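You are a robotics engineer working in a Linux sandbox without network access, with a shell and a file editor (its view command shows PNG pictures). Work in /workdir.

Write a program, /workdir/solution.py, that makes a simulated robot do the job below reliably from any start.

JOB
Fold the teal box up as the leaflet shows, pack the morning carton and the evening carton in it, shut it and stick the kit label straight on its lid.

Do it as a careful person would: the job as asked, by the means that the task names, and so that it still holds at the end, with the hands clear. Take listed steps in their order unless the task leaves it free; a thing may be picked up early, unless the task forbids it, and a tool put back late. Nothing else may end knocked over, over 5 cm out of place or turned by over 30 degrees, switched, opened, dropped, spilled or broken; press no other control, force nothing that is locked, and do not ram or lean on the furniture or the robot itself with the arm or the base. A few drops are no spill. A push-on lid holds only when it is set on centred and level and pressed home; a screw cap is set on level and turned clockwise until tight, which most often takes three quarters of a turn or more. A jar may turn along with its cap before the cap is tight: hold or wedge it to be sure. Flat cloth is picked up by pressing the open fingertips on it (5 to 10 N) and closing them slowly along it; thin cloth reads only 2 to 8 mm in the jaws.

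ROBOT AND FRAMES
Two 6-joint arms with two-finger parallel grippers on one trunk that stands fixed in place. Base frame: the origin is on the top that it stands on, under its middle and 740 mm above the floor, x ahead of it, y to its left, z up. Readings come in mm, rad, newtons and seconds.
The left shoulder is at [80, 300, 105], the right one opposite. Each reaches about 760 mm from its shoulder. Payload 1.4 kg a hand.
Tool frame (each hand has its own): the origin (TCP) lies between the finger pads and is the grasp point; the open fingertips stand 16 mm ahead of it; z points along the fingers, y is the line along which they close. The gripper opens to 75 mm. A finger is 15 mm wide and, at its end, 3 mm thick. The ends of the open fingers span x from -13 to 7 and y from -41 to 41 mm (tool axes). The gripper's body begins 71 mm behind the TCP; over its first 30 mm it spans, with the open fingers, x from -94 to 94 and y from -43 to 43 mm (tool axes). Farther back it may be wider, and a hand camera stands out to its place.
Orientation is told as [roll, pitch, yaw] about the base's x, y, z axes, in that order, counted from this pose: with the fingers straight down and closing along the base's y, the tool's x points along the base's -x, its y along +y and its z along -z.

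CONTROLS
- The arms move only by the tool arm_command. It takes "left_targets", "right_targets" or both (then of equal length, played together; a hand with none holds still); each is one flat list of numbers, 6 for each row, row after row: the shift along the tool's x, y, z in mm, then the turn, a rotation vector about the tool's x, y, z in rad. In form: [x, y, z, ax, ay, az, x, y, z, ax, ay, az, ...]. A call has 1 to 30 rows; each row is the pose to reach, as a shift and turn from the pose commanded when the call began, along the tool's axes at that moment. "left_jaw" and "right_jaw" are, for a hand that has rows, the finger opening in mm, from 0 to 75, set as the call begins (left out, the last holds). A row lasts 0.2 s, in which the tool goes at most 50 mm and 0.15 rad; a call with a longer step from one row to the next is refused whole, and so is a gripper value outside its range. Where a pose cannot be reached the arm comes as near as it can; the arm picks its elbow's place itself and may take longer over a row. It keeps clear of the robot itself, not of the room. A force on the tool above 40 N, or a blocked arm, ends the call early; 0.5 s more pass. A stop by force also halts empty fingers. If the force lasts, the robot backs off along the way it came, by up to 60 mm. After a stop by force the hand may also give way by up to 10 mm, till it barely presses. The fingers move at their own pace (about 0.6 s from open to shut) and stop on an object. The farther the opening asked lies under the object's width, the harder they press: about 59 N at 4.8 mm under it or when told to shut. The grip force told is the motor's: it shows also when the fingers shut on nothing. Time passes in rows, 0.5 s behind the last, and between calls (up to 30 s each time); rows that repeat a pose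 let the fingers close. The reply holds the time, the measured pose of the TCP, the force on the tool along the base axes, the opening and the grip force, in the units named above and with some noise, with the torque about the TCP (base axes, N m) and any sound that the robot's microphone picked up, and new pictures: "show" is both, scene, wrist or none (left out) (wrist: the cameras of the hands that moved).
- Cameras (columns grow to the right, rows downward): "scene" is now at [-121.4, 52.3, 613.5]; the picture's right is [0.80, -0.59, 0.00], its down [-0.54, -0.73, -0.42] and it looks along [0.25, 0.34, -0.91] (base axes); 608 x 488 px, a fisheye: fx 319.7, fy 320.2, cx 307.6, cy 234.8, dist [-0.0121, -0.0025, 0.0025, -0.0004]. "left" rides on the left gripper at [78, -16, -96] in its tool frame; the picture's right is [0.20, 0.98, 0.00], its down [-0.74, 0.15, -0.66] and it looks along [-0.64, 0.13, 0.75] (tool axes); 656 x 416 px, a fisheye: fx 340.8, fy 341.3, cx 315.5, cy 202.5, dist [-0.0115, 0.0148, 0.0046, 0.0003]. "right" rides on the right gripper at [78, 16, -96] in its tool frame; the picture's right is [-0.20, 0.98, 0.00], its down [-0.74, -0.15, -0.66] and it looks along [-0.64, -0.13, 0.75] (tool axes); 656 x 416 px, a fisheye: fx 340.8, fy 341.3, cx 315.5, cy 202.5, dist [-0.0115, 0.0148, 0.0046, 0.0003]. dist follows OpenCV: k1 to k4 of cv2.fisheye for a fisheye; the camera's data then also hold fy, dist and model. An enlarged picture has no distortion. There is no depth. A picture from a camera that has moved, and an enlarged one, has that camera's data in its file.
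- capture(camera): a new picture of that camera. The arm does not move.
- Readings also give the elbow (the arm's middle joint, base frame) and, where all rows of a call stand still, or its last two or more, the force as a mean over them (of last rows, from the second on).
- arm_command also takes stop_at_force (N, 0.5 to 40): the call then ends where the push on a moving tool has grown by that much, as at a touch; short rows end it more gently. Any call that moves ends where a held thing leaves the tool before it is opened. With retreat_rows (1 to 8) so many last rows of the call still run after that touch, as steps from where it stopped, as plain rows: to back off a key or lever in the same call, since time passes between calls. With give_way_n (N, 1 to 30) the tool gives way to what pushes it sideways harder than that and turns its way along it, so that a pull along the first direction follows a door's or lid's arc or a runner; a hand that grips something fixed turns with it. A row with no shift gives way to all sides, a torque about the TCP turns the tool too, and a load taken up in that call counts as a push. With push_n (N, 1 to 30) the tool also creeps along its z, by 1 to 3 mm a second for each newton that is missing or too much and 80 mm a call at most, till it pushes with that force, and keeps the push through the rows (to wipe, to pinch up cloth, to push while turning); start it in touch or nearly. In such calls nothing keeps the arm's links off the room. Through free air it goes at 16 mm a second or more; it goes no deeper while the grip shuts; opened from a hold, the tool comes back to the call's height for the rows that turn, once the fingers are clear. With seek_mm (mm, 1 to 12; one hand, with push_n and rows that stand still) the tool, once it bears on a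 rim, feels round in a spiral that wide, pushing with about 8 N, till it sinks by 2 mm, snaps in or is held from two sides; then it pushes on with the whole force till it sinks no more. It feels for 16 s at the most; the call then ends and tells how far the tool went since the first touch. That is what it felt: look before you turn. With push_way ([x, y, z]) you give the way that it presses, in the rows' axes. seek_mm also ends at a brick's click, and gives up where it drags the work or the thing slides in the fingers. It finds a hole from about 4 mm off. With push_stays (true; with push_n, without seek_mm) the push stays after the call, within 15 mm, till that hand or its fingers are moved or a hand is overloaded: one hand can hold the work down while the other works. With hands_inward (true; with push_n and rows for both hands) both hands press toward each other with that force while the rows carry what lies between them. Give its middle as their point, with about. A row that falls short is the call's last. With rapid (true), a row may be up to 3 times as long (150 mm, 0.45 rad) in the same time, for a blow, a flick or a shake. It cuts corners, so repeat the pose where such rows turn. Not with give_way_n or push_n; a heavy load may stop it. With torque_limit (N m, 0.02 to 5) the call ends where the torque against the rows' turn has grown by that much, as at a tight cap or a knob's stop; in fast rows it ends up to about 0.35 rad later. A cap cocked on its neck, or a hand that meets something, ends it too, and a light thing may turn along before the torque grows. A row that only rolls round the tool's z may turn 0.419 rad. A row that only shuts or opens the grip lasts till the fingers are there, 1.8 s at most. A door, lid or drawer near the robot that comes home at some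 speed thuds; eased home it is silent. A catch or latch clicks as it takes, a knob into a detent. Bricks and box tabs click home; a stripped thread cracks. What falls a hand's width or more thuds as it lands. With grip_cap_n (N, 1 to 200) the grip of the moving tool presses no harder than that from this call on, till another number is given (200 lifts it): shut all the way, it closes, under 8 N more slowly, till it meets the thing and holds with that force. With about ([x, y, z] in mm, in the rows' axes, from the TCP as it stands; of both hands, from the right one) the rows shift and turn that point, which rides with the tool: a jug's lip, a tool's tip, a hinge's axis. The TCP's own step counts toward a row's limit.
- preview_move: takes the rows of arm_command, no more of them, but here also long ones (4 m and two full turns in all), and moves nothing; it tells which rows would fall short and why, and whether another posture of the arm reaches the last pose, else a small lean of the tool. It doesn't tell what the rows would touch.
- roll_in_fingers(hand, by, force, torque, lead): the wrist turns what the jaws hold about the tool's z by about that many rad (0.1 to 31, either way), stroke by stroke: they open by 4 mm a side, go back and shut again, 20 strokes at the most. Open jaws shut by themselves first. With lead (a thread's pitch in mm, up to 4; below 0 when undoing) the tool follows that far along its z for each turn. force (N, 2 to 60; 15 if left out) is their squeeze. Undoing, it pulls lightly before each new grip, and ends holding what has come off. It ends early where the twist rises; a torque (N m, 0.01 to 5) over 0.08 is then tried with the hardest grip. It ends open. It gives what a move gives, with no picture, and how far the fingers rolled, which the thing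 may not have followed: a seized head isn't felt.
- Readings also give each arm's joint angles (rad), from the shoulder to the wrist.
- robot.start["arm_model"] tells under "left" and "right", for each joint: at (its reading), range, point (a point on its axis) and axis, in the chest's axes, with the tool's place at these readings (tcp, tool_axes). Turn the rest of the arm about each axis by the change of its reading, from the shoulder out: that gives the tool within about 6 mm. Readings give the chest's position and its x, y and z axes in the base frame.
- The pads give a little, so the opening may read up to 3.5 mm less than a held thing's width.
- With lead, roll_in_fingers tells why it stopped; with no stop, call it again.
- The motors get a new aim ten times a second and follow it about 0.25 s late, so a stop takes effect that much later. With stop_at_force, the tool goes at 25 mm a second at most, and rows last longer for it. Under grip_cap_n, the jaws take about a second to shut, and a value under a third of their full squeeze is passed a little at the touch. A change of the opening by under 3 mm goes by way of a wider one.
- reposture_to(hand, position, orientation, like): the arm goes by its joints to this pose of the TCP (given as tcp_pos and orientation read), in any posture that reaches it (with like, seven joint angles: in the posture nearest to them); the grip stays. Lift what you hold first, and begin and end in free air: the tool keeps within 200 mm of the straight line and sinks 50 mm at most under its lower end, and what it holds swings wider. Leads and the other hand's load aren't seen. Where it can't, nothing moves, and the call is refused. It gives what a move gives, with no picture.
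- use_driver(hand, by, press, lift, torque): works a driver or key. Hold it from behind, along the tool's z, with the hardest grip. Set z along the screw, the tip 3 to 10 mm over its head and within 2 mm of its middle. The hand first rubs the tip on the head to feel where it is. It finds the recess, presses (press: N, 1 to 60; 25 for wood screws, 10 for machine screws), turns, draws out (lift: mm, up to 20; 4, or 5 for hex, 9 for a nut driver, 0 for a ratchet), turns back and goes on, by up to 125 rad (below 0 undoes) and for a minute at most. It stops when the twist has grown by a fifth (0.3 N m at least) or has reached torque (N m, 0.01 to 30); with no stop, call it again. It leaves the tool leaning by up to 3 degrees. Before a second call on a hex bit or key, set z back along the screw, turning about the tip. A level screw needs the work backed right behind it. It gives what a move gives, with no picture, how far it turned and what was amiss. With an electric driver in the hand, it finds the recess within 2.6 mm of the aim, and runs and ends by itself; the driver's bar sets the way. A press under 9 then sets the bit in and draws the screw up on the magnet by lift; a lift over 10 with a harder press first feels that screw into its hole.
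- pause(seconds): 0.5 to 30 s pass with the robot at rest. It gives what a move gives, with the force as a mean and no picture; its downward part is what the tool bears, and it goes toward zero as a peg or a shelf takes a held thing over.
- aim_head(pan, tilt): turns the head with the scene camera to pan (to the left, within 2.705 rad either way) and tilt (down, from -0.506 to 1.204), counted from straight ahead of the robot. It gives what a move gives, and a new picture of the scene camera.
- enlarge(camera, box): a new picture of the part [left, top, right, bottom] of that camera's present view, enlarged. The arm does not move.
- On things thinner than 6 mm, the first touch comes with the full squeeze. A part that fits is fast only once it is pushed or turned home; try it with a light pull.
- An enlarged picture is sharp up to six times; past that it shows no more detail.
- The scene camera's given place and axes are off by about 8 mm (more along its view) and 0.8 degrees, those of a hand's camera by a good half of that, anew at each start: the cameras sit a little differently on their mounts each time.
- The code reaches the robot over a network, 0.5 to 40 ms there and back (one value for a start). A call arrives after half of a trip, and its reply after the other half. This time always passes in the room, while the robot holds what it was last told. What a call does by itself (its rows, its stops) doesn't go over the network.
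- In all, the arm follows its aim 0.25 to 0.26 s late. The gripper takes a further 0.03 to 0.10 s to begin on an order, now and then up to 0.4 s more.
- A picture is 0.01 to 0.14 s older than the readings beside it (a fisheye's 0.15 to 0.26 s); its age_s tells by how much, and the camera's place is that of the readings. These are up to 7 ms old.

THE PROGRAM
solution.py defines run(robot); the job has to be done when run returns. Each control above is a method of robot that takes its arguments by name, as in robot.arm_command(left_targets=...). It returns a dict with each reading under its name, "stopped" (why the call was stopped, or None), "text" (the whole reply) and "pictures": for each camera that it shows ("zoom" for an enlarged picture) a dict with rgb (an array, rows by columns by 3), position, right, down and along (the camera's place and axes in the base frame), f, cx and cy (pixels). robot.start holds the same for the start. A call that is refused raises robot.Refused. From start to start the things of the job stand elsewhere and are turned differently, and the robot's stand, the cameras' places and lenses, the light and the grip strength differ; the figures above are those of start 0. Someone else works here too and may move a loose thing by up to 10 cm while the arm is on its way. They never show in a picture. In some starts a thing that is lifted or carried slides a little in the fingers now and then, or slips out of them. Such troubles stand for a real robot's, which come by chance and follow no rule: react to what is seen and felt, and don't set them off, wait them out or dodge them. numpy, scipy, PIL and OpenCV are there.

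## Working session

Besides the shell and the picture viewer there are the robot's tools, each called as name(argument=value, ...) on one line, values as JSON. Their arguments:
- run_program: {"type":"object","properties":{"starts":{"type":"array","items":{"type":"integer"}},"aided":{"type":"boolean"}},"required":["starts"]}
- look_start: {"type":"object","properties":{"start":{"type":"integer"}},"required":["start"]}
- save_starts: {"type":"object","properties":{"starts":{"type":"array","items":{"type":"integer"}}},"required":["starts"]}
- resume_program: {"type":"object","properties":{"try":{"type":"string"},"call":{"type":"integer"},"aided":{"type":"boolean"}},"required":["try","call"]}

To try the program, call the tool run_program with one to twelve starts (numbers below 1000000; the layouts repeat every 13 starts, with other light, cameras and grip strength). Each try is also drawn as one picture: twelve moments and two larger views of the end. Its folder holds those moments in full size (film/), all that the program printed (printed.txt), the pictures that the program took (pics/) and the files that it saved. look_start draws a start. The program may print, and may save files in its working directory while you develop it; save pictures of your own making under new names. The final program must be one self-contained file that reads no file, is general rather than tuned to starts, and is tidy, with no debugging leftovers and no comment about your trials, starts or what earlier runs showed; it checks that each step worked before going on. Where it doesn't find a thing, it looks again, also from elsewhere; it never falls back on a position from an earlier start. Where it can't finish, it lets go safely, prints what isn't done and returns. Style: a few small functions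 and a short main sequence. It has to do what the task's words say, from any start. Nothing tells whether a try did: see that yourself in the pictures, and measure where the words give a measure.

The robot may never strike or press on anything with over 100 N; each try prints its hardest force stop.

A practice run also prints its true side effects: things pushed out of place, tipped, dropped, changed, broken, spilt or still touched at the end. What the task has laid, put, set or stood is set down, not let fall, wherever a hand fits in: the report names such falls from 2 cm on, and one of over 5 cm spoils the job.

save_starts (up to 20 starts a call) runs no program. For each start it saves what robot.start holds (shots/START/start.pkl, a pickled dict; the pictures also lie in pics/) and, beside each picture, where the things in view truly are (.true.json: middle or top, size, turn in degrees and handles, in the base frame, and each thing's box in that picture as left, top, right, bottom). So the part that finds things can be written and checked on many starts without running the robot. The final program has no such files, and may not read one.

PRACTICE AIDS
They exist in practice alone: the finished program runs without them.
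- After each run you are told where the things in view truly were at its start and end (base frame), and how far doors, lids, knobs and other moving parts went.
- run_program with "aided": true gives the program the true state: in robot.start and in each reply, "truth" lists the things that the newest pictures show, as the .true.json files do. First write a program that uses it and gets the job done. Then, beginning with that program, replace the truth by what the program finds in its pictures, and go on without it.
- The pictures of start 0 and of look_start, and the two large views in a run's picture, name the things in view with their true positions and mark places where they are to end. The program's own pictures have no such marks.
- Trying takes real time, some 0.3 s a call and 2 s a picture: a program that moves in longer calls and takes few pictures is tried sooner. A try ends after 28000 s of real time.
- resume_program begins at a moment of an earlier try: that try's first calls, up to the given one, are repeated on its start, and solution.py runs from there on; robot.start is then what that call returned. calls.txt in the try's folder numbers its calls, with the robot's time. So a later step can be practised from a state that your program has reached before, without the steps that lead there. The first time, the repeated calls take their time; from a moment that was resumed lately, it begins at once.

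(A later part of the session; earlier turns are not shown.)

```bash
cd /workdir/dev; cat lay.py fold.py side.py
```

```text
from rig import *
from lab import note  # dev
import itertools

FACING = -np.pi / 2
# The middle and the mean radius of the flat blank's friction on the table.
BALANCE, SPREAD = np.array([0.0, 50.0, 0.0]), 125.0
# Spots on the right half of its edge where a fingertip may push it, with the way inward.
EDGES = [(15, -110.3, 0, 1), (70, -110.3, 0, 1), (131, -78, -1, 0), (185, -47, 0, 1), (210.5, -28, -1, 0), (210.5, 28, -1, 0),
         (185, 47, 0, -1), (131, 78, -1, 0), (127, 170, -1, 0), (105, 194, -0.33, -0.94), (73, 230, -1, 0), (30, 262, 0, -1)]


def crowding(rig, B, spare):
    """How badly the flat blank at B would be in the way of the other things."""
    rim = carry(B, RIM_POINT[::4])[:, :2]
    cost = 5 * max(0, rim[:, 0].max() + 15 - rig.wall_ahead) + 5 * max(0, rig.wall_behind + 15 - rim[:, 0].min())
    for x, y, radius, height in rig.posts()[5:]:
        cost += height / 9 * max(0, radius + spare - np.linalg.norm(rim - [x, y], axis=1).min())
    return cost


def working_place(rig):
    """The freest place for the flat blank between the arms, with its lid pointing away from the robot."""
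    places = [place(x, y, FACING) for x in np.arange(min(rig.edge - 90, 240), 90, -10) for y in np.arange(-300, 301, 10)]
    return min(places, key=lambda B: crowding(rig, B, 25) - 0.6 * B[0, 3] + 0.3 * abs(B[1, 3]))


def pushes():
    """The ways to push the flat blank: the spot on its edge, the direction and how the blank then moves, step by step."""
    for (x, y, dx, dy), s, slant in itertools.product(EDGES, (1, -1), (-0.3, 0, 0.3)):
        spot, way = np.array([s * x, y, 0.0]), carry(turn("z", slant), [s * dx, dy, 0])
        spin = np.cross(spot - BALANCE, way) / (SPREAD**2 + np.sum((spot - BALANCE) ** 2))
        step = shift(*spot + 8 * way) @ turn("z", 8 * spin[2]) @ shift(*-spot)
        yield spot, way, [np.linalg.matrix_power(step, n) for n in range(26)]


def pushing_pose(arm, spot, way, places):
    """The pose in the blank's frame with which the arm's trailing fingertips can follow it through the places."""
    across, best = np.cross(way, [0, 0, 1]), (10, None)
    for trail, lean, camera in itertools.product((0.15, 0.4), (-0.6, -0.3, 0, 0.3, 0.6), (across, -across, way)):
        T = aim(spot, lean * across - trail * way - [0, 0, 1], camera)
        T = T @ shift(5 if T[2, 0] > 0 else -5.8, 0, -16.3)
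        if min(margin(arm.hand, shift(z=z) @ B @ T) for B in (places[0], places[-1]) for z in (0, 40)) > 0.1:
            room = min(arm.room(B @ T) for B in places[::4] + places[-1:])
            best = max(best, (room, T), key=lambda option: option[0])
    return best[1]


def plan_push(rig, goal):
    """The push that brings the blank nearest to the goal: arm, pose and direction in the blank's frame, places passed."""

    def cost(B):
        off = np.linalg.norm(carry(B, BALANCE) - carry(goal, BALANCE))
        return np.hypot(0.8 * off, 150 * place_of(inverse(goal) @ B)[2]) + 0.3 * off + risk(B)

    def risk(B):
        return crowding(rig, B, 8) + 4 * max(0, carry(B, BALANCE)[0] + 30 - rig.edge)

    options = []
    for spot, way, steps in pushes():
        places = [rig.box @ step for step in steps]
        worst = np.maximum.accumulate([risk(B) for B in places])
        options += [(cost(places[n]) + 2 * (worst[n] - worst[0]), spot, way, places[:n + 1]) for n in range(1, len(places))]
    for _, spot, way, places in sorted(options, key=lambda option: option[0]):
        for arm in sorted(rig.arms.values(), key=lambda arm: arm.side * carry(rig.box, spot)[1]):
            if (T := pushing_pose(arm, spot, way, [rig.box @ shift(*-20 * way)] + places)) is not None:
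                return arm, T, way, places
    raise Trouble("the flat box lies out of reach")


def push_blank(rig, goal):
    arm, T, way, places = plan_push(rig, goal)
    poses = [places[0] @ shift(*-16 * way) @ T] + [B @ shift(*-2 * way) @ T for B in places]
    # Beyond the table's edge the card droops, so the fingertips go lower there.
    poses = [shift(z=-np.clip(0.4 * (P[0, 3] - rig.edge - 15), 0, 10)) @ P for P in poses]
    arm.travel(shift(z=40) @ poses[0], jaw=1)
    arm.move(shift(z=8) @ poses[0], *[(P, np.array([0, 0, -0.8])) for P in poses], step=9)
    note(rig, f"pushed {len(places)} {place_of(places[-1]) * [1, 1, 57.3]}", arm)  # dev
    arm.move(shift(z=12) @ places[-1] @ shift(*-6 * way) @ T, shift(z=40) @ places[-1] @ T)
    rig.box = places[-1]
    arm.park()


def lay_out(rig):
    """Pushes the flat blank to the working place."""
    for _ in range(20):
        survey(rig)
        goal = working_place(rig)
        if (np.abs(place_of(inverse(goal) @ rig.box)) < [16, 12, 0.07]).all():
            return
        push_blank(rig, goal)
    raise Trouble("the flat box could not be brought between the arms")


def viewpoints(arm, middle, count):
    """Widely differing poses about a point, from each of which the hand's camera sees much of the flat blank."""
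    chance, rim = np.random.default_rng(0), carry(arm.rig.box, RIM_POINT)

    def draw(roll):
        p = middle + chance.uniform([-130, -130, 30], [110, 130, 100]) + [0, 60 * SIDE[arm.hand], 0]
        away = unit((p - [60, 300 * SIDE[arm.hand], 0]) * [1, 1, 0])
        lean = chance.uniform(-0.1, 0.8) * away + chance.uniform(-0.4, 0.4) * np.cross(away, [0, 0, 1])
        return aim(p, lean - [0, 0, 1], -away) @ turn("z", roll + chance.uniform(-0.3, 0.3))

    def merit(T):
        camera = T @ mount(arm.hand)
        rays = unit(carry(inverse(camera), rim))
        seen = (rays[:, 2] > 0.6) & (np.abs(rays[:, 1] + 0.15) < 0.4)
        return (seen * unit(camera[:3, 3] - rim)[:, 2]).sum() + 20 * min(arm.room(T) - 28, 0)

    return [max((draw(roll) for _ in range(30)), key=merit) for roll in np.linspace(-1.5, 1.5, count)]


def calibrate(rig):
    """Learns both arms' errors and the blank's exact place from the hands' views of it."""
    sights, tips = [], []
    for arm in rig.arms.values():
        seen = []
        for T in viewpoints(arm, working_place(rig)[:3, 3], 11):
            if arm.room(T) < 20:
                continue
            arm.travel(T, jaw=75)
            view = arm.look()
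            if sight := sight_blank(view, rig.box):
                sights.append((arm.hand, arm.q, *sight))
            seen.append(view)
        tips.append((arm.hand, seen[0], sight_fingertips(seen, mount(arm.hand))))
        note(rig, f"sights {len(sights)} tips {len(seen)}")  # dev
        arm.park()
    errors, rig.box, rest = fit_errors(sights, tips, rig.box)
    for hand, arm in rig.arms.items():
        arm.errors = errors[hand]
    note(rig, f"calibrated {rest:.2f}", box=True)  # dev


from lab import survey  # dev
from lay import *
from lab import zoom, head, thing, tplace, angles  # dev

X, Y, Z = np.eye(3)
OPEN = 75.0


def locate(rig):
    if not rig.fake:
        head(rig)
        rig.box = rig.gauge @ tplace(thing(rig.state))
        rig.folds.update({k: v for k, v in angles(rig.state).items() if abs(v) > 3})
    note(rig, "located", box=True)


def ray(flat, up, angle):
    """The direction of a panel that has turned by so many degrees from flat toward up."""
    return np.cos(np.radians(angle)) * flat + np.sin(np.radians(angle)) * up


def hold(arm, spot, force, stance=(35, 0, 90), brace=(0, 0), height=45):
    """Presses the card onto the table with the shut fingers, braced against the other hand's push."""
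    def at(z, push=(0, 0, 0)):
        return arm.at((*spot, z), stance, CORNER, push)

    arm.travel(at(height), jaw=1)
    arm.move(at(20), at(12), at(7), at(CARD), at(CARD, -force * Z), at(CARD, (*brace, -force)))
    note(arm.rig, "hold", arm, point=CORNER)  # dev


def poke(arm, hinge, flat, length, stance, finger, lift, push, top):
    """Bends a panel up from the table: one open finger presses against its cut edge and takes it along by friction."""
    point = (CORNER[0], finger * OPEN / 2, CORNER[2])

    def at(angle, shifted=(0, 0, 0), force=(0, 0, 0)):
        return arm.at(hinge + length * ray(flat, Z, angle) + shifted, stance, point, force)

    def lifting(angle, share=1):
        force = lift * min(1, angle / 10) * ray(flat, Z, angle + 90) - push * ray(flat, Z, angle)
        return at(angle, bitten, share * force)

    arm.travel(at(0, 7 * flat + 40 * Z), jaw=OPEN)
    for _ in range(3):
        arm.move(*[at(0, 7 * flat + z * Z) for z in (20, 10, 5, 2)], at(0, 7 * flat, -Z), at(0, 4 * flat, -Z - flat),
                 at(0, flat, -Z - 2 * flat), at(0, force=-1.5 * Z - push * flat), rest=1)
        bitten = arm.where(point, true_pose(arm.hand, arm.errors, arm.q)) - hinge - length * flat
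        note(arm.rig, "bite", arm, point=point)  # dev
        arm.move(*[lifting(angle) for angle in np.r_[0:6:1.5, 6:top + 1:3]])
        stuck = np.dot(arm.felt, arm.push) > 0.6 * np.dot(arm.push, arm.push)
        note(arm.rig, f"lifted {stuck}", arm, point=point)  # dev
        arm.move(*[lifting(top * (0.4 + 0.6 * share), share) for share in (0.8, 0.6, 0.4, 0.2, 0)], at(0.4 * top, 9 * flat))
        if stuck:
            arm.rise(25)
            return 0.6 * (top - 10)
    raise Trouble("the finger slips off the card's edge")


def sweep(arm, panel, along, length, stance, force, top, depth=13, dwell=9):
    """Folds a bent panel over: the shut fingers reach behind its edge and follow its arc, making up for their lag."""
    folds, (_, (dx, dy), distance, _) = arm.rig.folds, PANELS[panel]
    flat, start, lag = np.array([abs(dx), dy, 0]), folds.get(panel, 0), np.zeros(3)
    hinge = distance * flat + along * (X if dy else Y) + CARD / 2 * Z

    def at(angle, force=0, shifted=(0, 0, 0)):
        upright = max(angle, 90)
        where = hinge + length * ray(flat, Z, angle) - depth * ray(flat, Z, upright) - 4 * ray(flat, Z, upright + 90)
        way = ray(flat, Z, angle + 90) - 1.5 * max(0, np.cos(np.radians(angle))) ** 2 * ray(flat, Z, angle)
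        return arm.at(where + shifted, stance(angle), CORNER, force * way)

    arm.travel(at(start, shifted=10 * flat + 35 * Z), jaw=1)
    arm.move(at(start, shifted=10 * flat), at(start), step=12)
    for angles in np.array_split(np.linspace(start + 5, top, 16), 4):
        arm.move(*[at(angle, force * min(1, (angle - start) / 25), lag) for angle in angles], step=12)
        lag = np.clip(lag + arm.lag(at(angles[-1])), -15, 15)
        folds[panel] = angles[-1]  # dev
        note(arm.rig, f"swept {angles[-1]:.0f} {lag}", arm, point=CORNER)  # dev
    arm.rig.call("pause", seconds=dwell)
    note(arm.rig, "held", arm, point=CORNER)  # dev
    folds[panel] = max(start, 0.58 * top)
    arm.move(*[at(np.interp(share, [0, 1], [folds[panel] - 10, top]), share * force) for share in np.linspace(1, 0, 9)], step=16)
    arm.rise(35)
    note(arm.rig, "released")  # dev


def hinged(point, axis, angle):
    return shift(*point) @ turn(axis, np.radians(angle)) @ shift(*np.negative(point))


def bend_back(rig):
    worker, holder = rig.arms["right"], rig.arms["left"]
    hold(holder, (10, -10), 12, brace=(0, 1))
    hinge = np.array([95, 51.5, 0])
    if carry(rig.box, [0, 197, 0])[0] < rig.edge + 20:
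        rig.folds["back"] = poke(worker, hinge, Y, 145.5, (20, -3.5, 90), -1, 1, 4, 27)
    sweep(worker, "back", 95, 145.5, lambda a: (35, -10 + 0.3 * a, 90), 1.1, 85, 18)
    holder.rise(30)
    holder.park()
    locate(rig)


def bend_front(rig):
    """Tips the box onto its back, takes the front wall that then stands in the air and folds it against the table."""
    arm, back = rig.arms["right"], rig.folds["back"]

    def on_lid(angle, above=0):
        return arm.at((40, 51.5, 5 + above) + 85 * ray(Y, Z, angle), (25, 0, 90), CORNER)

    def on_wall(tilt, slope, above=0, box=rig.box):
        box = box @ hinged((0, 51.5, 0), "x", -tilt) @ hinged((0, -51.5, 1.5), "x", tilt + 90 - slope)
        return arm.at((30, -51.5, 34 + above), (30, 0, 90), CORNER, box=box)

    arm.travel(on_lid(back, 30), jaw=1)
    arm.move(*[on_lid(angle) for angle in np.linspace(back + 10, 12, 10)], step=12)
    note(rig, "tipped", arm)  # dev
    arm.move(on_lid(12, 130), on_wall(back, back + 17, 50), jaw=60)
    zoom(rig)  # dev
    arm.move(on_wall(back, back + 17), step=12)
    arm.move(on_wall(back, back + 17), jaw=0, rest=5, grip_cap_n=30)
    note(rig, "pinched", arm)  # dev
    zoom(rig)  # dev
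    arm.move(*[on_wall(share * back, 100 + share * (back - 83)) for share in np.linspace(1, 0, 14)], rest=1)
    note(rig, "lowered", arm)  # dev
    zoom(rig)  # dev
    arm.move(on_wall(0, 75))
    arm.move(on_wall(0, 75), jaw=40, rest=2)
    arm.move(on_wall(0, 75, 50))
    rig.folds["front"] = 54
    locate(rig)


def raise_back(rig):
    worker, holder = rig.arms["right"], rig.arms["left"]
    hold(holder, (120, 0), 13, (40, 0, 0), height=30)
    sweep(worker, "back", 100, 144, lambda a: (38, 8, 90), 1.3, 142, 20)
    holder.rise(40)
    locate(rig)


def raise_front(rig):
    worker, holder = rig.arms["right"], rig.arms["left"]
    hold(holder, (40, 12), 12, (35, 12, 90), (0, -1))
    sweep(worker, "front", 45, 58.8, lambda a: (35, 15 - 0.1 * a, 90), 3.8, 162)
    holder.rise(70)
    locate(rig)


def on_front(arm, slope=91, above=0, lifted=0, force=0):
    box = shift(z=lifted) @ arm.rig.box @ hinged((0, -51.5, 1.5), "x", 90 - slope)
    return arm.at((62, -51.5, 32 + above), (33 if arm.rig.folds.get(arm.hand + " outer", 0) < 20 else 20, 0, 90), CORNER, -force * Z, box)


def grip_front(arm):
    """Takes the front wall between the fingers, sets it upright and presses it onto the table."""
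    slope = min(arm.rig.folds["front"] + 2, 90)
    arm.travel(on_front(arm, slope, 50), jaw=50)
    arm.move(on_front(arm, slope), step=14)
    arm.move(on_front(arm, slope), jaw=0, rest=5, grip_cap_n=40)
    if arm.rig.folds["front"] < 60:
        arm.move(on_front(arm, 100, force=6))
        arm.rig.call("pause", seconds=8)
        note(arm.rig, "held", arm, point=CORNER)  # dev
    arm.move(on_front(arm), on_front(arm, force=8))
    arm.rig.folds["front"] = 90
    note(arm.rig, "gripped", arm, point=CORNER)  # dev


def fold_ear(arm, wall, stance, top=150):
    s, lag = PANELS[wall][1][1], np.zeros(3)
    hinge = np.array([85, s * 51.5, 34])
    leaning = hinged((0, s * 51.5, 1.5), "x", s * (arm.rig.folds[wall] - 90))

    def at(angle, force=0, shifted=(0, 0, 0)):
        way = ray(X, -s * Y, angle + 90)
        return arm.at(carry(leaning, hinge + 34 * ray(X, -s * Y, angle) - 8 * way) + shifted, stance(angle), TIP, force * way)

    arm.travel(at(-18, shifted=30 * X + 25 * Z), jaw=1)
    arm.move(at(-18, shifted=25 * X), at(-18), step=14)
    for angles in np.array_split(np.linspace(0, top, 12), 3):
        arm.move(*[at(angle, 1.3, lag) for angle in angles])
        lag = np.clip(lag + arm.lag(at(angles[-1])), -8, 8)
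        arm.rig.folds[f"{arm.hand} {wall} ear"] = angles[-1]  # dev
        note(arm.rig, f"ear {angles[-1]:.0f}", arm)  # dev
    arm.rig.call("pause", seconds=5)
    arm.rig.folds[f"{arm.hand} {wall} ear"] = 88
    arm.move(*[at(angle) for angle in (130, 110, 90, 70)], at(70, shifted=25 * X + 35 * Z))
    note(arm.rig, "released")  # dev


def ears(rig):
    worker, holder = rig.arms["right"], rig.arms["left"]
    worker.park()
    grip_front(holder)
    locate(rig)
    fold_ear(worker, "front", lambda a: (21, 0, 90))
    fold_ear(worker, "back", lambda a: (42, 30, np.interp(a, [70, 130], [0, 80])), 158)
from fold import *

BLADE = (-9.4, -6.5, -11.3)


def on_side(arm, above=0, force=0, box=None):
    return arm.at((85, -5 if "wing" in str(arm.rig.folds) else 12, 26 + above), (0, 50, 0), TIP, -force * Z, box)


def grip_side(arm):
    arm.travel(on_side(arm, 60), jaw=34)
    arm.move(on_side(arm), step=14)
    arm.move(on_side(arm), jaw=0, rest=5, grip_cap_n=45)
    arm.move(on_side(arm, force=8))
    note(arm.rig, "clamped", arm)  # dev


def release_side(arm):
    arm.move(on_side(arm))
    arm.move(on_side(arm), jaw=30, rest=2)
    arm.move(on_side(arm, 60))


def behind_side(arm, angle, force=0, shifted=(0, 0, 0)):
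    where = (88.2, -26, 1.5) + 104 * ray(X, Z, angle) + shifted
    return arm.at(where, (np.interp(angle, [20, 90], [42, 10]), angle / 3.5, (angle - 96) / 4), TIP, force * ray(X, Z, angle + 90))


def astride(arm, depth, lean, jaw, push=(-1.5, 0, 0), angle=90):
    """The outer fingertip against the outer wall, so far below its top."""
    where = (89.7, -8, 1.5) + (59 - depth) * ray(X, Z, angle)
    return arm.at(where, (lean, 28, 0), (0.5, -jaw / 2, 16), push)


def roll_over(arm):
    """Pushes the outer wall upright and the inner one over its top, and ends with the fingers astride them."""
    def rolling(angle, jaw=0):
        way = ray(X, Z, angle + 90)
        return arm.at((88, -8, 60.6) + 46 * ray(X, Z, angle) - 4 * way, (12, 28, 0), (0.5, jaw / 2, 16), 1.4 * way - 0.3 * X)

    if arm.rig.folds.get(arm.hand + " inner", 0) < 30:
        arm.travel(behind_side(arm, 25, shifted=35 * X + 30 * Z), jaw=1)
        arm.move(*[behind_side(arm, angle, 0.7) for angle in np.linspace(25, 90, 8)])
        arm.move(*[rolling(angle) for angle in range(95, 150, 6)])
        arm.move(rolling(155, 20), rolling(160, 45), *[rolling(angle, 60) for angle in range(165, 190, 4)], jaw=60)
    else:
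        arm.travel(astride(arm, -45, 45, 75, (0, 0, 0), 32), jaw=75)
        arm.move(*[astride(arm, 13, np.interp(angle, [45, 90], [45, 12]), 75, -0.5 * X, angle) for angle in range(30, 91, 10)])
    arm.move(astride(arm, 13, 12, 46), astride(arm, 15, 12, 46), astride(arm, 18, 12, 46), jaw=46, rest=2)
    arm.rig.call("pause", seconds=9)
    note(arm.rig, "rolled", arm)  # dev


def seat_tab(arm):
    """Squeezes the two walls lightly and strokes down them, which sinks the tab into its slot, then presses it home."""
    def stroke(depth, force):
        return arm.at((85, -28 + 0.53 * depth, 60.6 - depth), (0, 28, 0), TIP, (0, 0.3 * force, -force))

    def on_top(height, force=0):
        return arm.at((80.5, -5, height), (66, 25, 0), (-4, -4.3, 2), (0.1 * force, 0, -force))

    rig = arm.rig
    rig.clicked = False
    rig.folds.update({f"{arm.hand} {panel}": 90 for panel in ("outer", "top", "inner")})
    arm.move(astride(arm, 26, 4, 46), astride(arm, 38, -3, 46, (-1, 0, -4)), step=8)
    for _ in range(3):
        try:
            arm.move(astride(arm, 38, -3, 36, (-0.5, 0, -2)), jaw=36, grip_cap_n=200)
            arm.move(*[astride(arm, 38, -2, jaw, -2 * Z) for jaw in (28, 20, 12)], *[stroke(38, force) for force in (2, 3, 5)],
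                     *[stroke(depth, 7) for depth in range(41, 53, 2)], stroke(51, 4), jaw=8.9, grip_cap_n=25)
        except Slip:
            arm.other.move(arm.other.last)
        note(rig, "stroked", arm)  # dev
        if rig.clicked:
            break
    arm.move(stroke(48, 0), jaw=30, rest=1)
    arm.rise(70)
    arm.travel(on_top(85), jaw=1)
    arm.move(on_top(70), on_top(63, 2), on_top(62, 14), step=5, rest=4)
    note(rig, "pressed", arm)  # dev
    arm.move(on_top(63), on_top(85))
    check(rig.clicked, f"the {arm.hand} tab did not click into its slot")
```

```bash
cd /workdir/dev; cat pack.py lid.py label.py e4.py e6.py e8.py e9.py
```

```text
from side import *


def wrist_gap(arm, T):
    return gap(balls(arm.hand, joints(arm.hand, T))[1:5], arm.rig.rims())


def carton_grasp(rig, carton, height):
    """The arm that has most room for it, and its poses at a carton, above the box and at the carton's place in it."""
    options = []
    for arm, lean, along in itertools.product(rig.arms.values(), np.arange(-0.3, 0.65, 0.15), (-15, 0, 15)):
        grasp = shift(along, 0, 5) @ turn("y", lean) @ aim([0, 0, 16], -Z, X)

        def room(T):
            return min(25, *(min(arm.room(P), wrist_gap(arm, P) + 8) for P in (T, shift(z=90 - T[2, 3]) @ T)))

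        # The closing fingers set a carton straight that they meet a little askew.
        takes = [(carton @ turn("z", flip + skew) @ turn("x", tilt) @ grasp, 25 * (abs(skew) + abs(tilt)))
                 for flip in (0, np.pi) for skew in (-0.25, 0, 0.25) for tilt in (-0.12, 0, 0.12)]
        takes = [(room(T) - cost, T) for T, cost in takes]
        puts = [(room(T), T) for T in (rig.box @ shift(0, 5, height) @ turn("z", flip) @ grasp for flip in (0, np.pi))]
        (a, take), (b, put) = best(takes), best(puts)
        options.append((min(a, b) - 5 * abs(lean - 0.2) - 0.2 * abs(along), arm, take, put))
    note(rig, f"grasp {best(options)[0]:.0f}")  # dev
    return best(options)[1:]


def pack(rig, name, height):
    arm, take, put = carton_grasp(rig, rig.things.pop(name), height)
    above = shift(z=95 - put[2, 3]) @ put
    before = shift(*-45 * rig.box[:3, 1]) @ above
    arm.travel(shift(z=50) @ take, jaw=OPEN)
    arm.move(shift(z=15) @ take, take, step=10)
    arm.move(take, jaw=0, rest=6, grip_cap_n=25)
    note(rig, "taken", arm)  # dev
    check(abs(arm.width - 44) < 5, f"the fingers missed the {name} carton")
    arm.rise(95 - take[2, 3])
    arm.travel(before)
    arm.move(above, shift(z=10) @ put, put, (put, -2 * Z), step=10)
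    note(rig, "put", arm)  # dev
    arm.move(put, jaw=54, rest=3, grip_cap_n=200)
    arm.move(above, before)
    arm.park()
from pack import *


def fold_wing(arm, top=156):
    lag, lid, start = np.zeros(3), panel_frames(arm.rig.folds)["lid"], arm.rig.folds.get(arm.hand + " wing", 0)

    def at(angle, force=0, shifted=(0, 0, 0)):
        way = lid[:3, :3] @ ray(X, Z, angle + 90)
        where = carry(lid, (76.6, 151, 1.5) + 38 * ray(X, Z, angle)) - 6 * way + shifted
        return arm.at(where, (52, 35, np.interp(angle, [70, 130], [0, 80])), TIP, force * way)

    arm.travel(at(start - 18, shifted=35 * X + 25 * Z), jaw=1)
    arm.move(at(start - 18, shifted=25 * X), at(start - 18), step=14)
    for angles in np.array_split(np.linspace(start, top, 12), 3):
        arm.move(*[at(angle, 2.1, lag) for angle in angles])
        lag = np.clip(lag + arm.lag(at(angles[-1])), -8, 8)
        arm.rig.folds[arm.hand + " wing"] = angles[-1]  # dev
        note(arm.rig, f"wing {angles[-1]:.0f}", arm)  # dev
    zoom(arm.rig, (0, 30, 100), 110)  # dev
    arm.rig.call("pause", seconds=5)
    arm.rig.folds[arm.hand + " wing"] = 90
    arm.move(*[at(angle) for angle in (130, 110, 90, 70)], at(70, shifted=30 * X + 20 * Z))
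    note(arm.rig, "released")  # dev


def fold_tuck(arm, top=100):
    folds = arm.rig.folds

    def at(angle, back=0):
        flap = panel_frames({**folds, "tuck": angle})["tuck"] @ shift(0, 210, 1.5) @ turn("x", -np.pi / 2)
        return arm.at((55, 0, 28), (55, 0, 90), (0.5, 0, 16 + back), box=arm.rig.box @ flap)

    start = folds.get("tuck", 0)
    arm.travel(at(start, 50), jaw=50)
    arm.move(at(start), step=14)
    arm.move(at(start), jaw=0, rest=6, grip_cap_n=30)
    note(arm.rig, "pinched", arm)  # dev
    folds["tuck"] = top  # dev
    arm.move(*[at(angle) for angle in np.linspace(start, top, 21)])
    note(arm.rig, "turned", arm)  # dev
    zoom(arm.rig, (0, 30, 100), 110)  # dev
    arm.rig.call("pause", seconds=7)
    folds["tuck"] = 0.6 * top
    arm.move(*[at(angle) for angle in np.linspace(top, 0.6 * top, 9)])
    arm.move(at(0.6 * top), jaw=14, rest=2, grip_cap_n=200)
    arm.move(at(0.6 * top, 50))
    note(arm.rig, "released")  # dev


def on_rim(arm, above=0, force=0):
    return arm.at((84.5, -12, 62 + above), (45, 10, 0), (3, -2, 16), -force * Z)


def shut_lid(arm, holder):
    """One open finger bends the tuck flap under and draws the lid down by it, then the other one takes the lid over."""
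    folds, lag = arm.rig.folds, np.zeros(3)
    front, rear = (5.8, 22.5, 16), (5.8, -22.5, 16)

    def on_tuck(back, lid, tuck, force=0, pull=0, shifted=(0, 0, 0)):
        flap = panel_frames({"back": back, "lid": lid, "tuck": tuck})["tuck"]
        return arm.at(carry(flap, (0, 248, 0)) + shifted, (35, 30, 90), front, flap[:3, :3] @ (0, pull, force))

    def on_lid(height, lean, force):
        return arm.at((0, -8, height), (35, lean, 90), rear, -force * Z)

    holder.travel(on_rim(holder, 30), jaw=1)
    holder.move(on_rim(holder, 8), on_rim(holder), on_rim(holder, force=12), step=6)
    note(arm.rig, "holding", holder, point=(3, -2, 16))  # dev
    start = [folds["back"], folds.get("lid", 0), folds["tuck"], 0.5, 0]
    bent = [90, start[1] + 8, 105, 2.6, 0.8]
    arm.travel(on_tuck(*start[:3], shifted=25 * Z), jaw=45)
    folds.update(back=90, lid=bent[1], tuck=105)  # dev
    arm.move(*[on_tuck(*state) for state in np.linspace(start, bent, 10)], step=10)
    note(arm.rig, "bent", arm, point=front)  # dev
    lag = arm.lag(on_tuck(*bent))
    for states in np.array_split(np.linspace(bent, [90, 70, 114, 2.4, 1], 16), 4):
        folds.update(lid=states[-1, 1], tuck=states[-1, 2])  # dev
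        arm.move(*[on_tuck(*state, lag) for state in states])
        behind = arm.lag(on_tuck(*states[-1]))
        lag = np.clip(lag + behind, -10, 10)
        note(arm.rig, f"drawn {states[-1, 1]:.0f} {behind}", arm, point=front)  # dev
        check(np.linalg.norm(behind) < 16, "the lid sticks")
    zoom(arm.rig)  # dev
    folds.update(lid=90, tuck=90)
    arm.move(on_lid(84, 26, 1), on_lid(63, -3, 3), on_lid(62, -3, 5), step=5)
    note(arm.rig, "shut", arm, point=rear)  # dev
    arm.rig.call("pause", seconds=10)
    note(arm.rig, "held", arm, point=rear)  # dev
    arm.move(on_lid(63, -3, 0), on_lid(110, -3, 0), step=10)
    holder.move(on_rim(holder), on_rim(holder, 30))
    note(arm.rig, "released")  # dev
from lid import *

FINGER_EDGE = np.array([(6, 2, 16), (-5, 2, 16), (-17, 4, 3), (-30, 7, -11), (-50, 15, -32), (6, 7, -11), (6, 15, -32)])


def scoop(label, azimuth, tilt, camera):
    """Poses by which the lower finger gets under the label's overhang and lifts it, and the pose that pinches it."""
    spot = label @ shift(np.clip(20 * azimuth, -15, 15), -27 - 5 * abs(np.sin(azimuth)), 1) @ turn("z", azimuth)
    hand = turn("x", tilt) @ aim([0, 0, 16], -Z, camera * X)
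    low = -3 - 15 / np.tan(tilt)
    return [spot @ shift(0, y, z) @ hand @ shift(y=-camera * jaw / 2)
            for y, z, jaw in ((-28, 30, 50), (-28, low, 50), (0, low, 50), (0, 0, 50), (0, 0, 14), (0, 0, 0))]


def feeder_gap(label, spheres):
    beyond = np.abs(carry(inverse(label), spheres[:, :3]) - [0, 38, -50]) - [60, 61, 50]
    return (np.linalg.norm(np.maximum(beyond, 0), axis=1) + np.minimum(beyond.max(1), 0) - spheres[:, 3]).min()


def label_grasp(rig, label):
    options = []
    for arm, azimuth, tilt, camera in itertools.product(rig.arms.values(), np.radians(np.arange(-90, 91, 10)),
                                                        np.radians(np.arange(30, 76, 5)), (1, -1)):
        poses = scoop(label, azimuth, tilt, camera)
        if min(margin(arm.hand, T) for T in poses) > 0.05:
            finger = np.pad(carry(poses[2], (FINGER_EDGE + 25 * Y) * [1, camera, 1]), [(0, 0), (0, 1)])
            room = min(min(arm.room(T), feeder_gap(label, balls(arm.hand, joints(arm.hand, T))[1:])) for T in poses)
            options.append((min(room, 8) + 4 * min(feeder_gap(label, finger), 2) + 20 * tilt, arm, poses, azimuth, tilt, camera))
    note(rig, f"grasp {best(options)[0]:.0f} {np.degrees(best(options)[3:5])} {best(options)[5]}")  # dev
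    return best(options)[1:3]


def take_label(rig, label):
    feeder = rig.things.pop("feeder")
    arm, poses = label_grasp(rig, label)
    rig.things["feeder"] = feeder
    arm.travel(poses[0], jaw=50)
    arm.move(*poses[1:4], step=6)
    note(rig, "scooped", arm)  # dev
    if not rig.fake: arm.look()  # dev
    arm.move(poses[4], jaw=14, step=7, rest=1, grip_cap_n=200)
    arm.move(poses[5], jaw=0, rest=3)
    note(rig, "pinched", arm)  # dev
    if not rig.fake: arm.look()  # dev
    arm.move(shift(*label[:3, :3] @ [0, 22, 65]) @ poses[5], step=4)
    note(rig, "peeled", arm)  # dev
    return arm
from fold import *
from lab import *
def release_front(arm):
    arm.move(on_front(arm,78,force=6),on_front(arm,66,force=3),on_front(arm,66));arm.move(on_front(arm,66), jaw=30, rest=2);arm.move(on_front(arm,66, above=50));arm.rig.folds['front']=64;note(arm.rig,'let go')
def ears2(rig):
    worker, holder = rig.arms["left"], rig.arms["right"]
    release_front(worker);worker.park();grip_front(holder);locate(rig);rig.folds['back']=65
    fold_ear(worker, "front", lambda a: (21, 0, 90))
    fold_ear(worker, "back", lambda a: (42, 30, np.interp(a, [70, 130], [0, 80])), 158)
def rising(arm,angle, force=0, shifted=(0, 0, 0)):
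    where = (88.2, -26, 1.5) + 104 * ray(X, Z, angle) + shifted
    return arm.at(where, (np.interp(angle, [20, 90], [42, 10]), angle / 3.5, (angle - 96) / 4), TIP, force * ray(X, Z, angle + 90))
def raise_side(rig):
    arm,holder=rig.arms['right'],rig.arms['left']
    holder.park();release_front(arm);arm.park();grip_front(holder);locate(rig)
    arm.travel(rising(arm,10, shifted=32 * X + 50 * Z), jaw=1)
    holder.move(on_front(holder), on_front(holder, 72), on_front(holder, 72, lifted=55), step=12)
    arm.move(rising(arm,10, shifted=32 * X), rising(arm,10), step=14)
    rig.together(lambda a: [rising(arm,20, 0.7)] if a is arm else [on_front(holder, 72), on_front(holder, 72, force=5)], step=9)
    note(rig,'down',arm,holder)
    arm.move(*[rising(arm,angle, 0.9) for angle in range(30,95,10)])
    holder.move(on_front(holder, force=8),rest=15);note(rig,'up',arm)
    arm.move(*[rising(arm,angle) for angle in range(80,35,-10)],rising(arm,40,shifted=30*X+30*Z));note(rig,'raised')
    rig.folds['right outer']=48
    locate(rig);rig.folds['back']=65
BLADE=(-9.4,-6.5,-11.3)
def paddle(rig):
    arm,holder=rig.arms['right'],rig.arms['left']
    def on_ears(angle,push=(0,0,0),above=0): return holder.at((86,35,1.5+above)+57*ray(Y,Z,angle),(62,30,0),BLADE,push)
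    release_front(holder);holder.park();locate(rig);grip_front(arm);locate(rig)
    start=rig.folds['back']+32
    holder.travel(on_ears(start,above=30),jaw=1)
    holder.move(on_ears(start,above=6),on_ears(start),on_ears(start,-4*Z),step=6);note(rig,'landed',holder,point=BLADE)
    holder.move(*[on_ears(a,(0,0.015*(a-90),-5)) for a in np.linspace(start,126,8)],rest=1);note(rig,'dragged',holder,point=BLADE);rig.folds['back']=90
    holder.move(on_ears(128,(0,-1,-6)),on_ears(128,(0,0,-14)),rest=1);note(rig,'pressed',holder,point=BLADE)
    arm.move(on_front(arm));arm.move(on_front(arm),jaw=30,rest=2);arm.move(on_front(arm,above=50));note(rig,'left',holder,point=BLADE)
    zoom(rig,(-80,0,40),50)
def roll(rig):
    arm,holder=rig.arms['right'],rig.arms['left']
    def rolling(angle, force=0, jaw=0):
        where = (88, -8, 60.6) + 46 * ray(X, Z, angle) - 4 * ray(X, Z, angle + 90)
        return arm.at(where, (12, 28, 0), (0.5, jaw / 2, 16), force * ray(X, Z, angle + 90)-0.3*X)
    def closing(depth,lean,jaw,force=1.5,down=0):
        return arm.at((89.7+depth*np.tan(np.radians(max(0,-lean-2))),-8,60.6-depth),(lean,28,0),(0.5,-jaw/2,16),-force*X-down*Z)
    arm.travel(rising(arm,40,shifted=30*X+30*Z),jaw=1)
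    arm.move(*[rising(arm,angle, 0.7) for angle in range(40,95,10)]);note(rig,'risen',arm)
    arm.move(*[rolling(a,1.4) for a in range(95,150,6)]);note(rig,'150',arm)
    arm.move(rolling(155,1.4,20),rolling(160,1.4,45),*[rolling(a,1.4,60) for a in range(165,190,4)],jaw=60);note(rig,'189',arm,point=(.5,30,16))
    rig.folds.update({'right outer':90,'right top':90})
    arm.move(closing(13,12,46),jaw=46,rest=2);note(rig,'46',arm,point=(.5,-23,16))
    def n(t): note(rig,t+f' g{rig.state["right_gripper_force"]}',arm)
    arm.move(closing(18,12,46),rest=2);n('18')
    rig.call('pause',seconds=9);n('held')
    rig.folds['right inner']=90
    arm.move(closing(26,4,46),closing(38,-3,46,1,4),step=8);n('38')
    arm.move(closing(46,-3,38,0.5,3),jaw=38);n('38')
    try: arm.move(closing(48,-2,26,0.5,2),closing(48,-2,14,0,2),jaw=0,grip_cap_n=22,rest=4)
    except Trouble: pass
    n('shut')
    rig.call('pause',seconds=1);n('pause')
    for cap in (30,8):
        rig.call('arm_command',right_targets=[0.]*24,right_jaw=0,grip_cap_n=cap);n(f'cap {cap}')
    rig.call('arm_command',right_targets=[0.]*18,right_jaw=36,grip_cap_n=200);n('36')
def run(robot,upto=None): staged(robot,[('side1',ears2),('raise',raise_side),('paddle',paddle),('roll',roll),('end',0)],upto)
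from e4 import *
from e5 import roll
def on_side(arm,back=0,lifted=0,force=0,box=None):
    T,push=arm.at((85,12,26),(0,50,0),TIP,-force*Z,shift(z=lifted)@(arm.rig.box if box is None else box))
    return shift(z=back)@T,push
def clamp(rig):
    holder,arm=rig.arms['right'],rig.arms['left']
    rig.folds.update(back=85,front=90)
    holder.travel(on_side(holder,60),jaw=34)
    holder.move(on_side(holder),step=14)
    holder.move(on_side(holder),jaw=0,rest=5,grip_cap_n=45);note(rig,'clamped',holder)
    holder.move(on_side(holder,force=5))
    arm.move(arm.goal,shift(z=8)@arm.goal,shift(*rig.box[:3,:3]@[45*arm.side,-15,25])@arm.goal);note(rig,'left',arm)
    arm.park();locate(rig);zoom(rig)
def second(rig):
    holder,arm=rig.arms['right'],rig.arms['left']
    new=place(265,-60,np.radians(-103))
    holder.move(on_side(holder),on_side(holder,lifted=20),on_side(holder,lifted=55,box=new),step=12);rig.box=new;note(rig,'carried',holder)
    arm.travel(rising(arm,10, shifted=40 * X + 50 * Z), jaw=1)
    arm.move(rising(arm,10, shifted=40 * X), rising(arm,10), step=14);note(rig,'under',arm);zoom(rig)
    rig.together(lambda a: [rising(arm,20, 0.7)] if a is arm else [on_side(holder), on_side(holder, force=6)], step=9)
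    note(rig,'down',arm,holder)
    for r in ((30,40),(50,60),(70,80,90)):
        arm.move(*[rising(arm,angle, 0.9) for angle in r]);note(rig,f'up {r}',arm)
    zoom(rig)
    arm.move(*[rising(arm,angle) for angle in range(80,35,-10)],rising(arm,40,shifted=30*X+30*Z));note(rig,'raised')
    rig.folds['left outer']=40;locate(rig)
def roll2(rig):
    roll(rig,rig.arms['left']);rig.arms['left'].park();locate(rig);zoom(rig)
def run(robot,upto=None): staged(robot,[('clamp',clamp),('second',second),('roll2',roll2),('pack',0)],upto)
from lid import *
from lab import *
SHUT={'front':85,'back':85,**{f'{s} {p}':90 for s in SIDE for p in ('outer','top','inner','front ear','back ear')}}
def free(rig):
    arm,holder=rig.arms['left'],rig.arms['right'];rig.folds.update(SHUT)
    def on_top(height, force=0): return arm.at((80.5, -5, height), (66, 25, 0), (-4, -4.3, 2), (0.1 * force, 0, -force))
    arm.move(arm.goal,jaw=30,rest=3,grip_cap_n=200);arm.rise(70);holder.move(on_side(holder,force=8))
    arm.travel(on_top(85), jaw=1)
    arm.move(on_top(70), on_top(63, 2), on_top(62, 14), step=5, rest=4);note(rig,'pressed',arm)
    arm.move(on_top(63), on_top(85));arm.park();release_side(holder);holder.park();locate(rig);zoom(rig)
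def packs(rig):
    rig.folds.update(SHUT)
    if not rig.fake: a=rig.arms['right'];a.rise(60,jaw=75,grip_cap_n=200);rig.things['morning']=rig.gauge@tplace(thing(rig.state,'morning carton'))
    pack(rig,'morning',3);locate(rig);zoom(rig);pack(rig,'evening',20);locate(rig);zoom(rig)
    if not rig.fake: print([(t['centre'],t['yaw'],t['tilt']) for t in rig.state['truth'] if 'carton' in t['name']],file=rig.out)
def wing1(rig):
    arm,holder=rig.arms['right'],rig.arms['left'];rig.folds.update(SHUT)
    grip_side(holder);fold_wing(arm);arm.park();release_side(holder);holder.park();locate(rig)
def wing2(rig):
    arm,holder=rig.arms['left'],rig.arms['right']
    grip_side(holder);fold_wing(arm)
def tuck(rig):
    arm,holder=rig.arms['left'],rig.arms['right']
    fold_tuck(arm);arm.park();locate(rig);zoom(rig,(0,30,100),110)
def run(robot,upto=None): staged(robot,[('fail',packs),('wing1',wing1),('wing2',wing2),('tuck',tuck),('shut',0)],upto)
from e8 import *
from label import *
def shut(rig):
    arm,holder=rig.arms['left'],rig.arms['right']
    if rig.fake: rig.folds.update(SHUT,tuck=57);rig.folds.update({'left wing':83,'right wing':77});grip_side(holder)
    fold_wing(arm);arm.park();release_side(holder);holder.park();grip_side(arm);fold_wing(holder);holder.park();release_side(arm);locate(rig)
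    try: shut_lid(arm,holder)
    except Trouble as e:
        print(e,file=rig.out);arm.move(shift(*rig.box[:3,:3]@[0,-50,10])@arm.pose,shift(*rig.box[:3,:3]@[0,-60,60])@arm.pose);holder.rise(30)
    holder.park();arm.park();locate(rig);zoom(rig)
def wz(rig,p,half=45): zoom(rig,carry(inverse(rig.box),p),half)
def label(rig):
    Lb=getattr(rig,'gauge',np.eye(4))@rig.things['feeder']@shift(y=-40,z=75)
    arm=take_label(rig,Lb)
    def see():
        if not rig.fake: print(thing(rig.state,'kit label'),carry(arm.pose,TIP),file=rig.out);arm.look();wz(rig,arm.pose[:3,3],60)
    see()
    for out in (40,75):
        arm.travel(arm.at((30,-35,160),(out,0,0)));note(rig,'shown',arm);see()
def run(robot,upto=None): staged(robot,[('shut',shut),('label',label),('lay',0)],upto)
```

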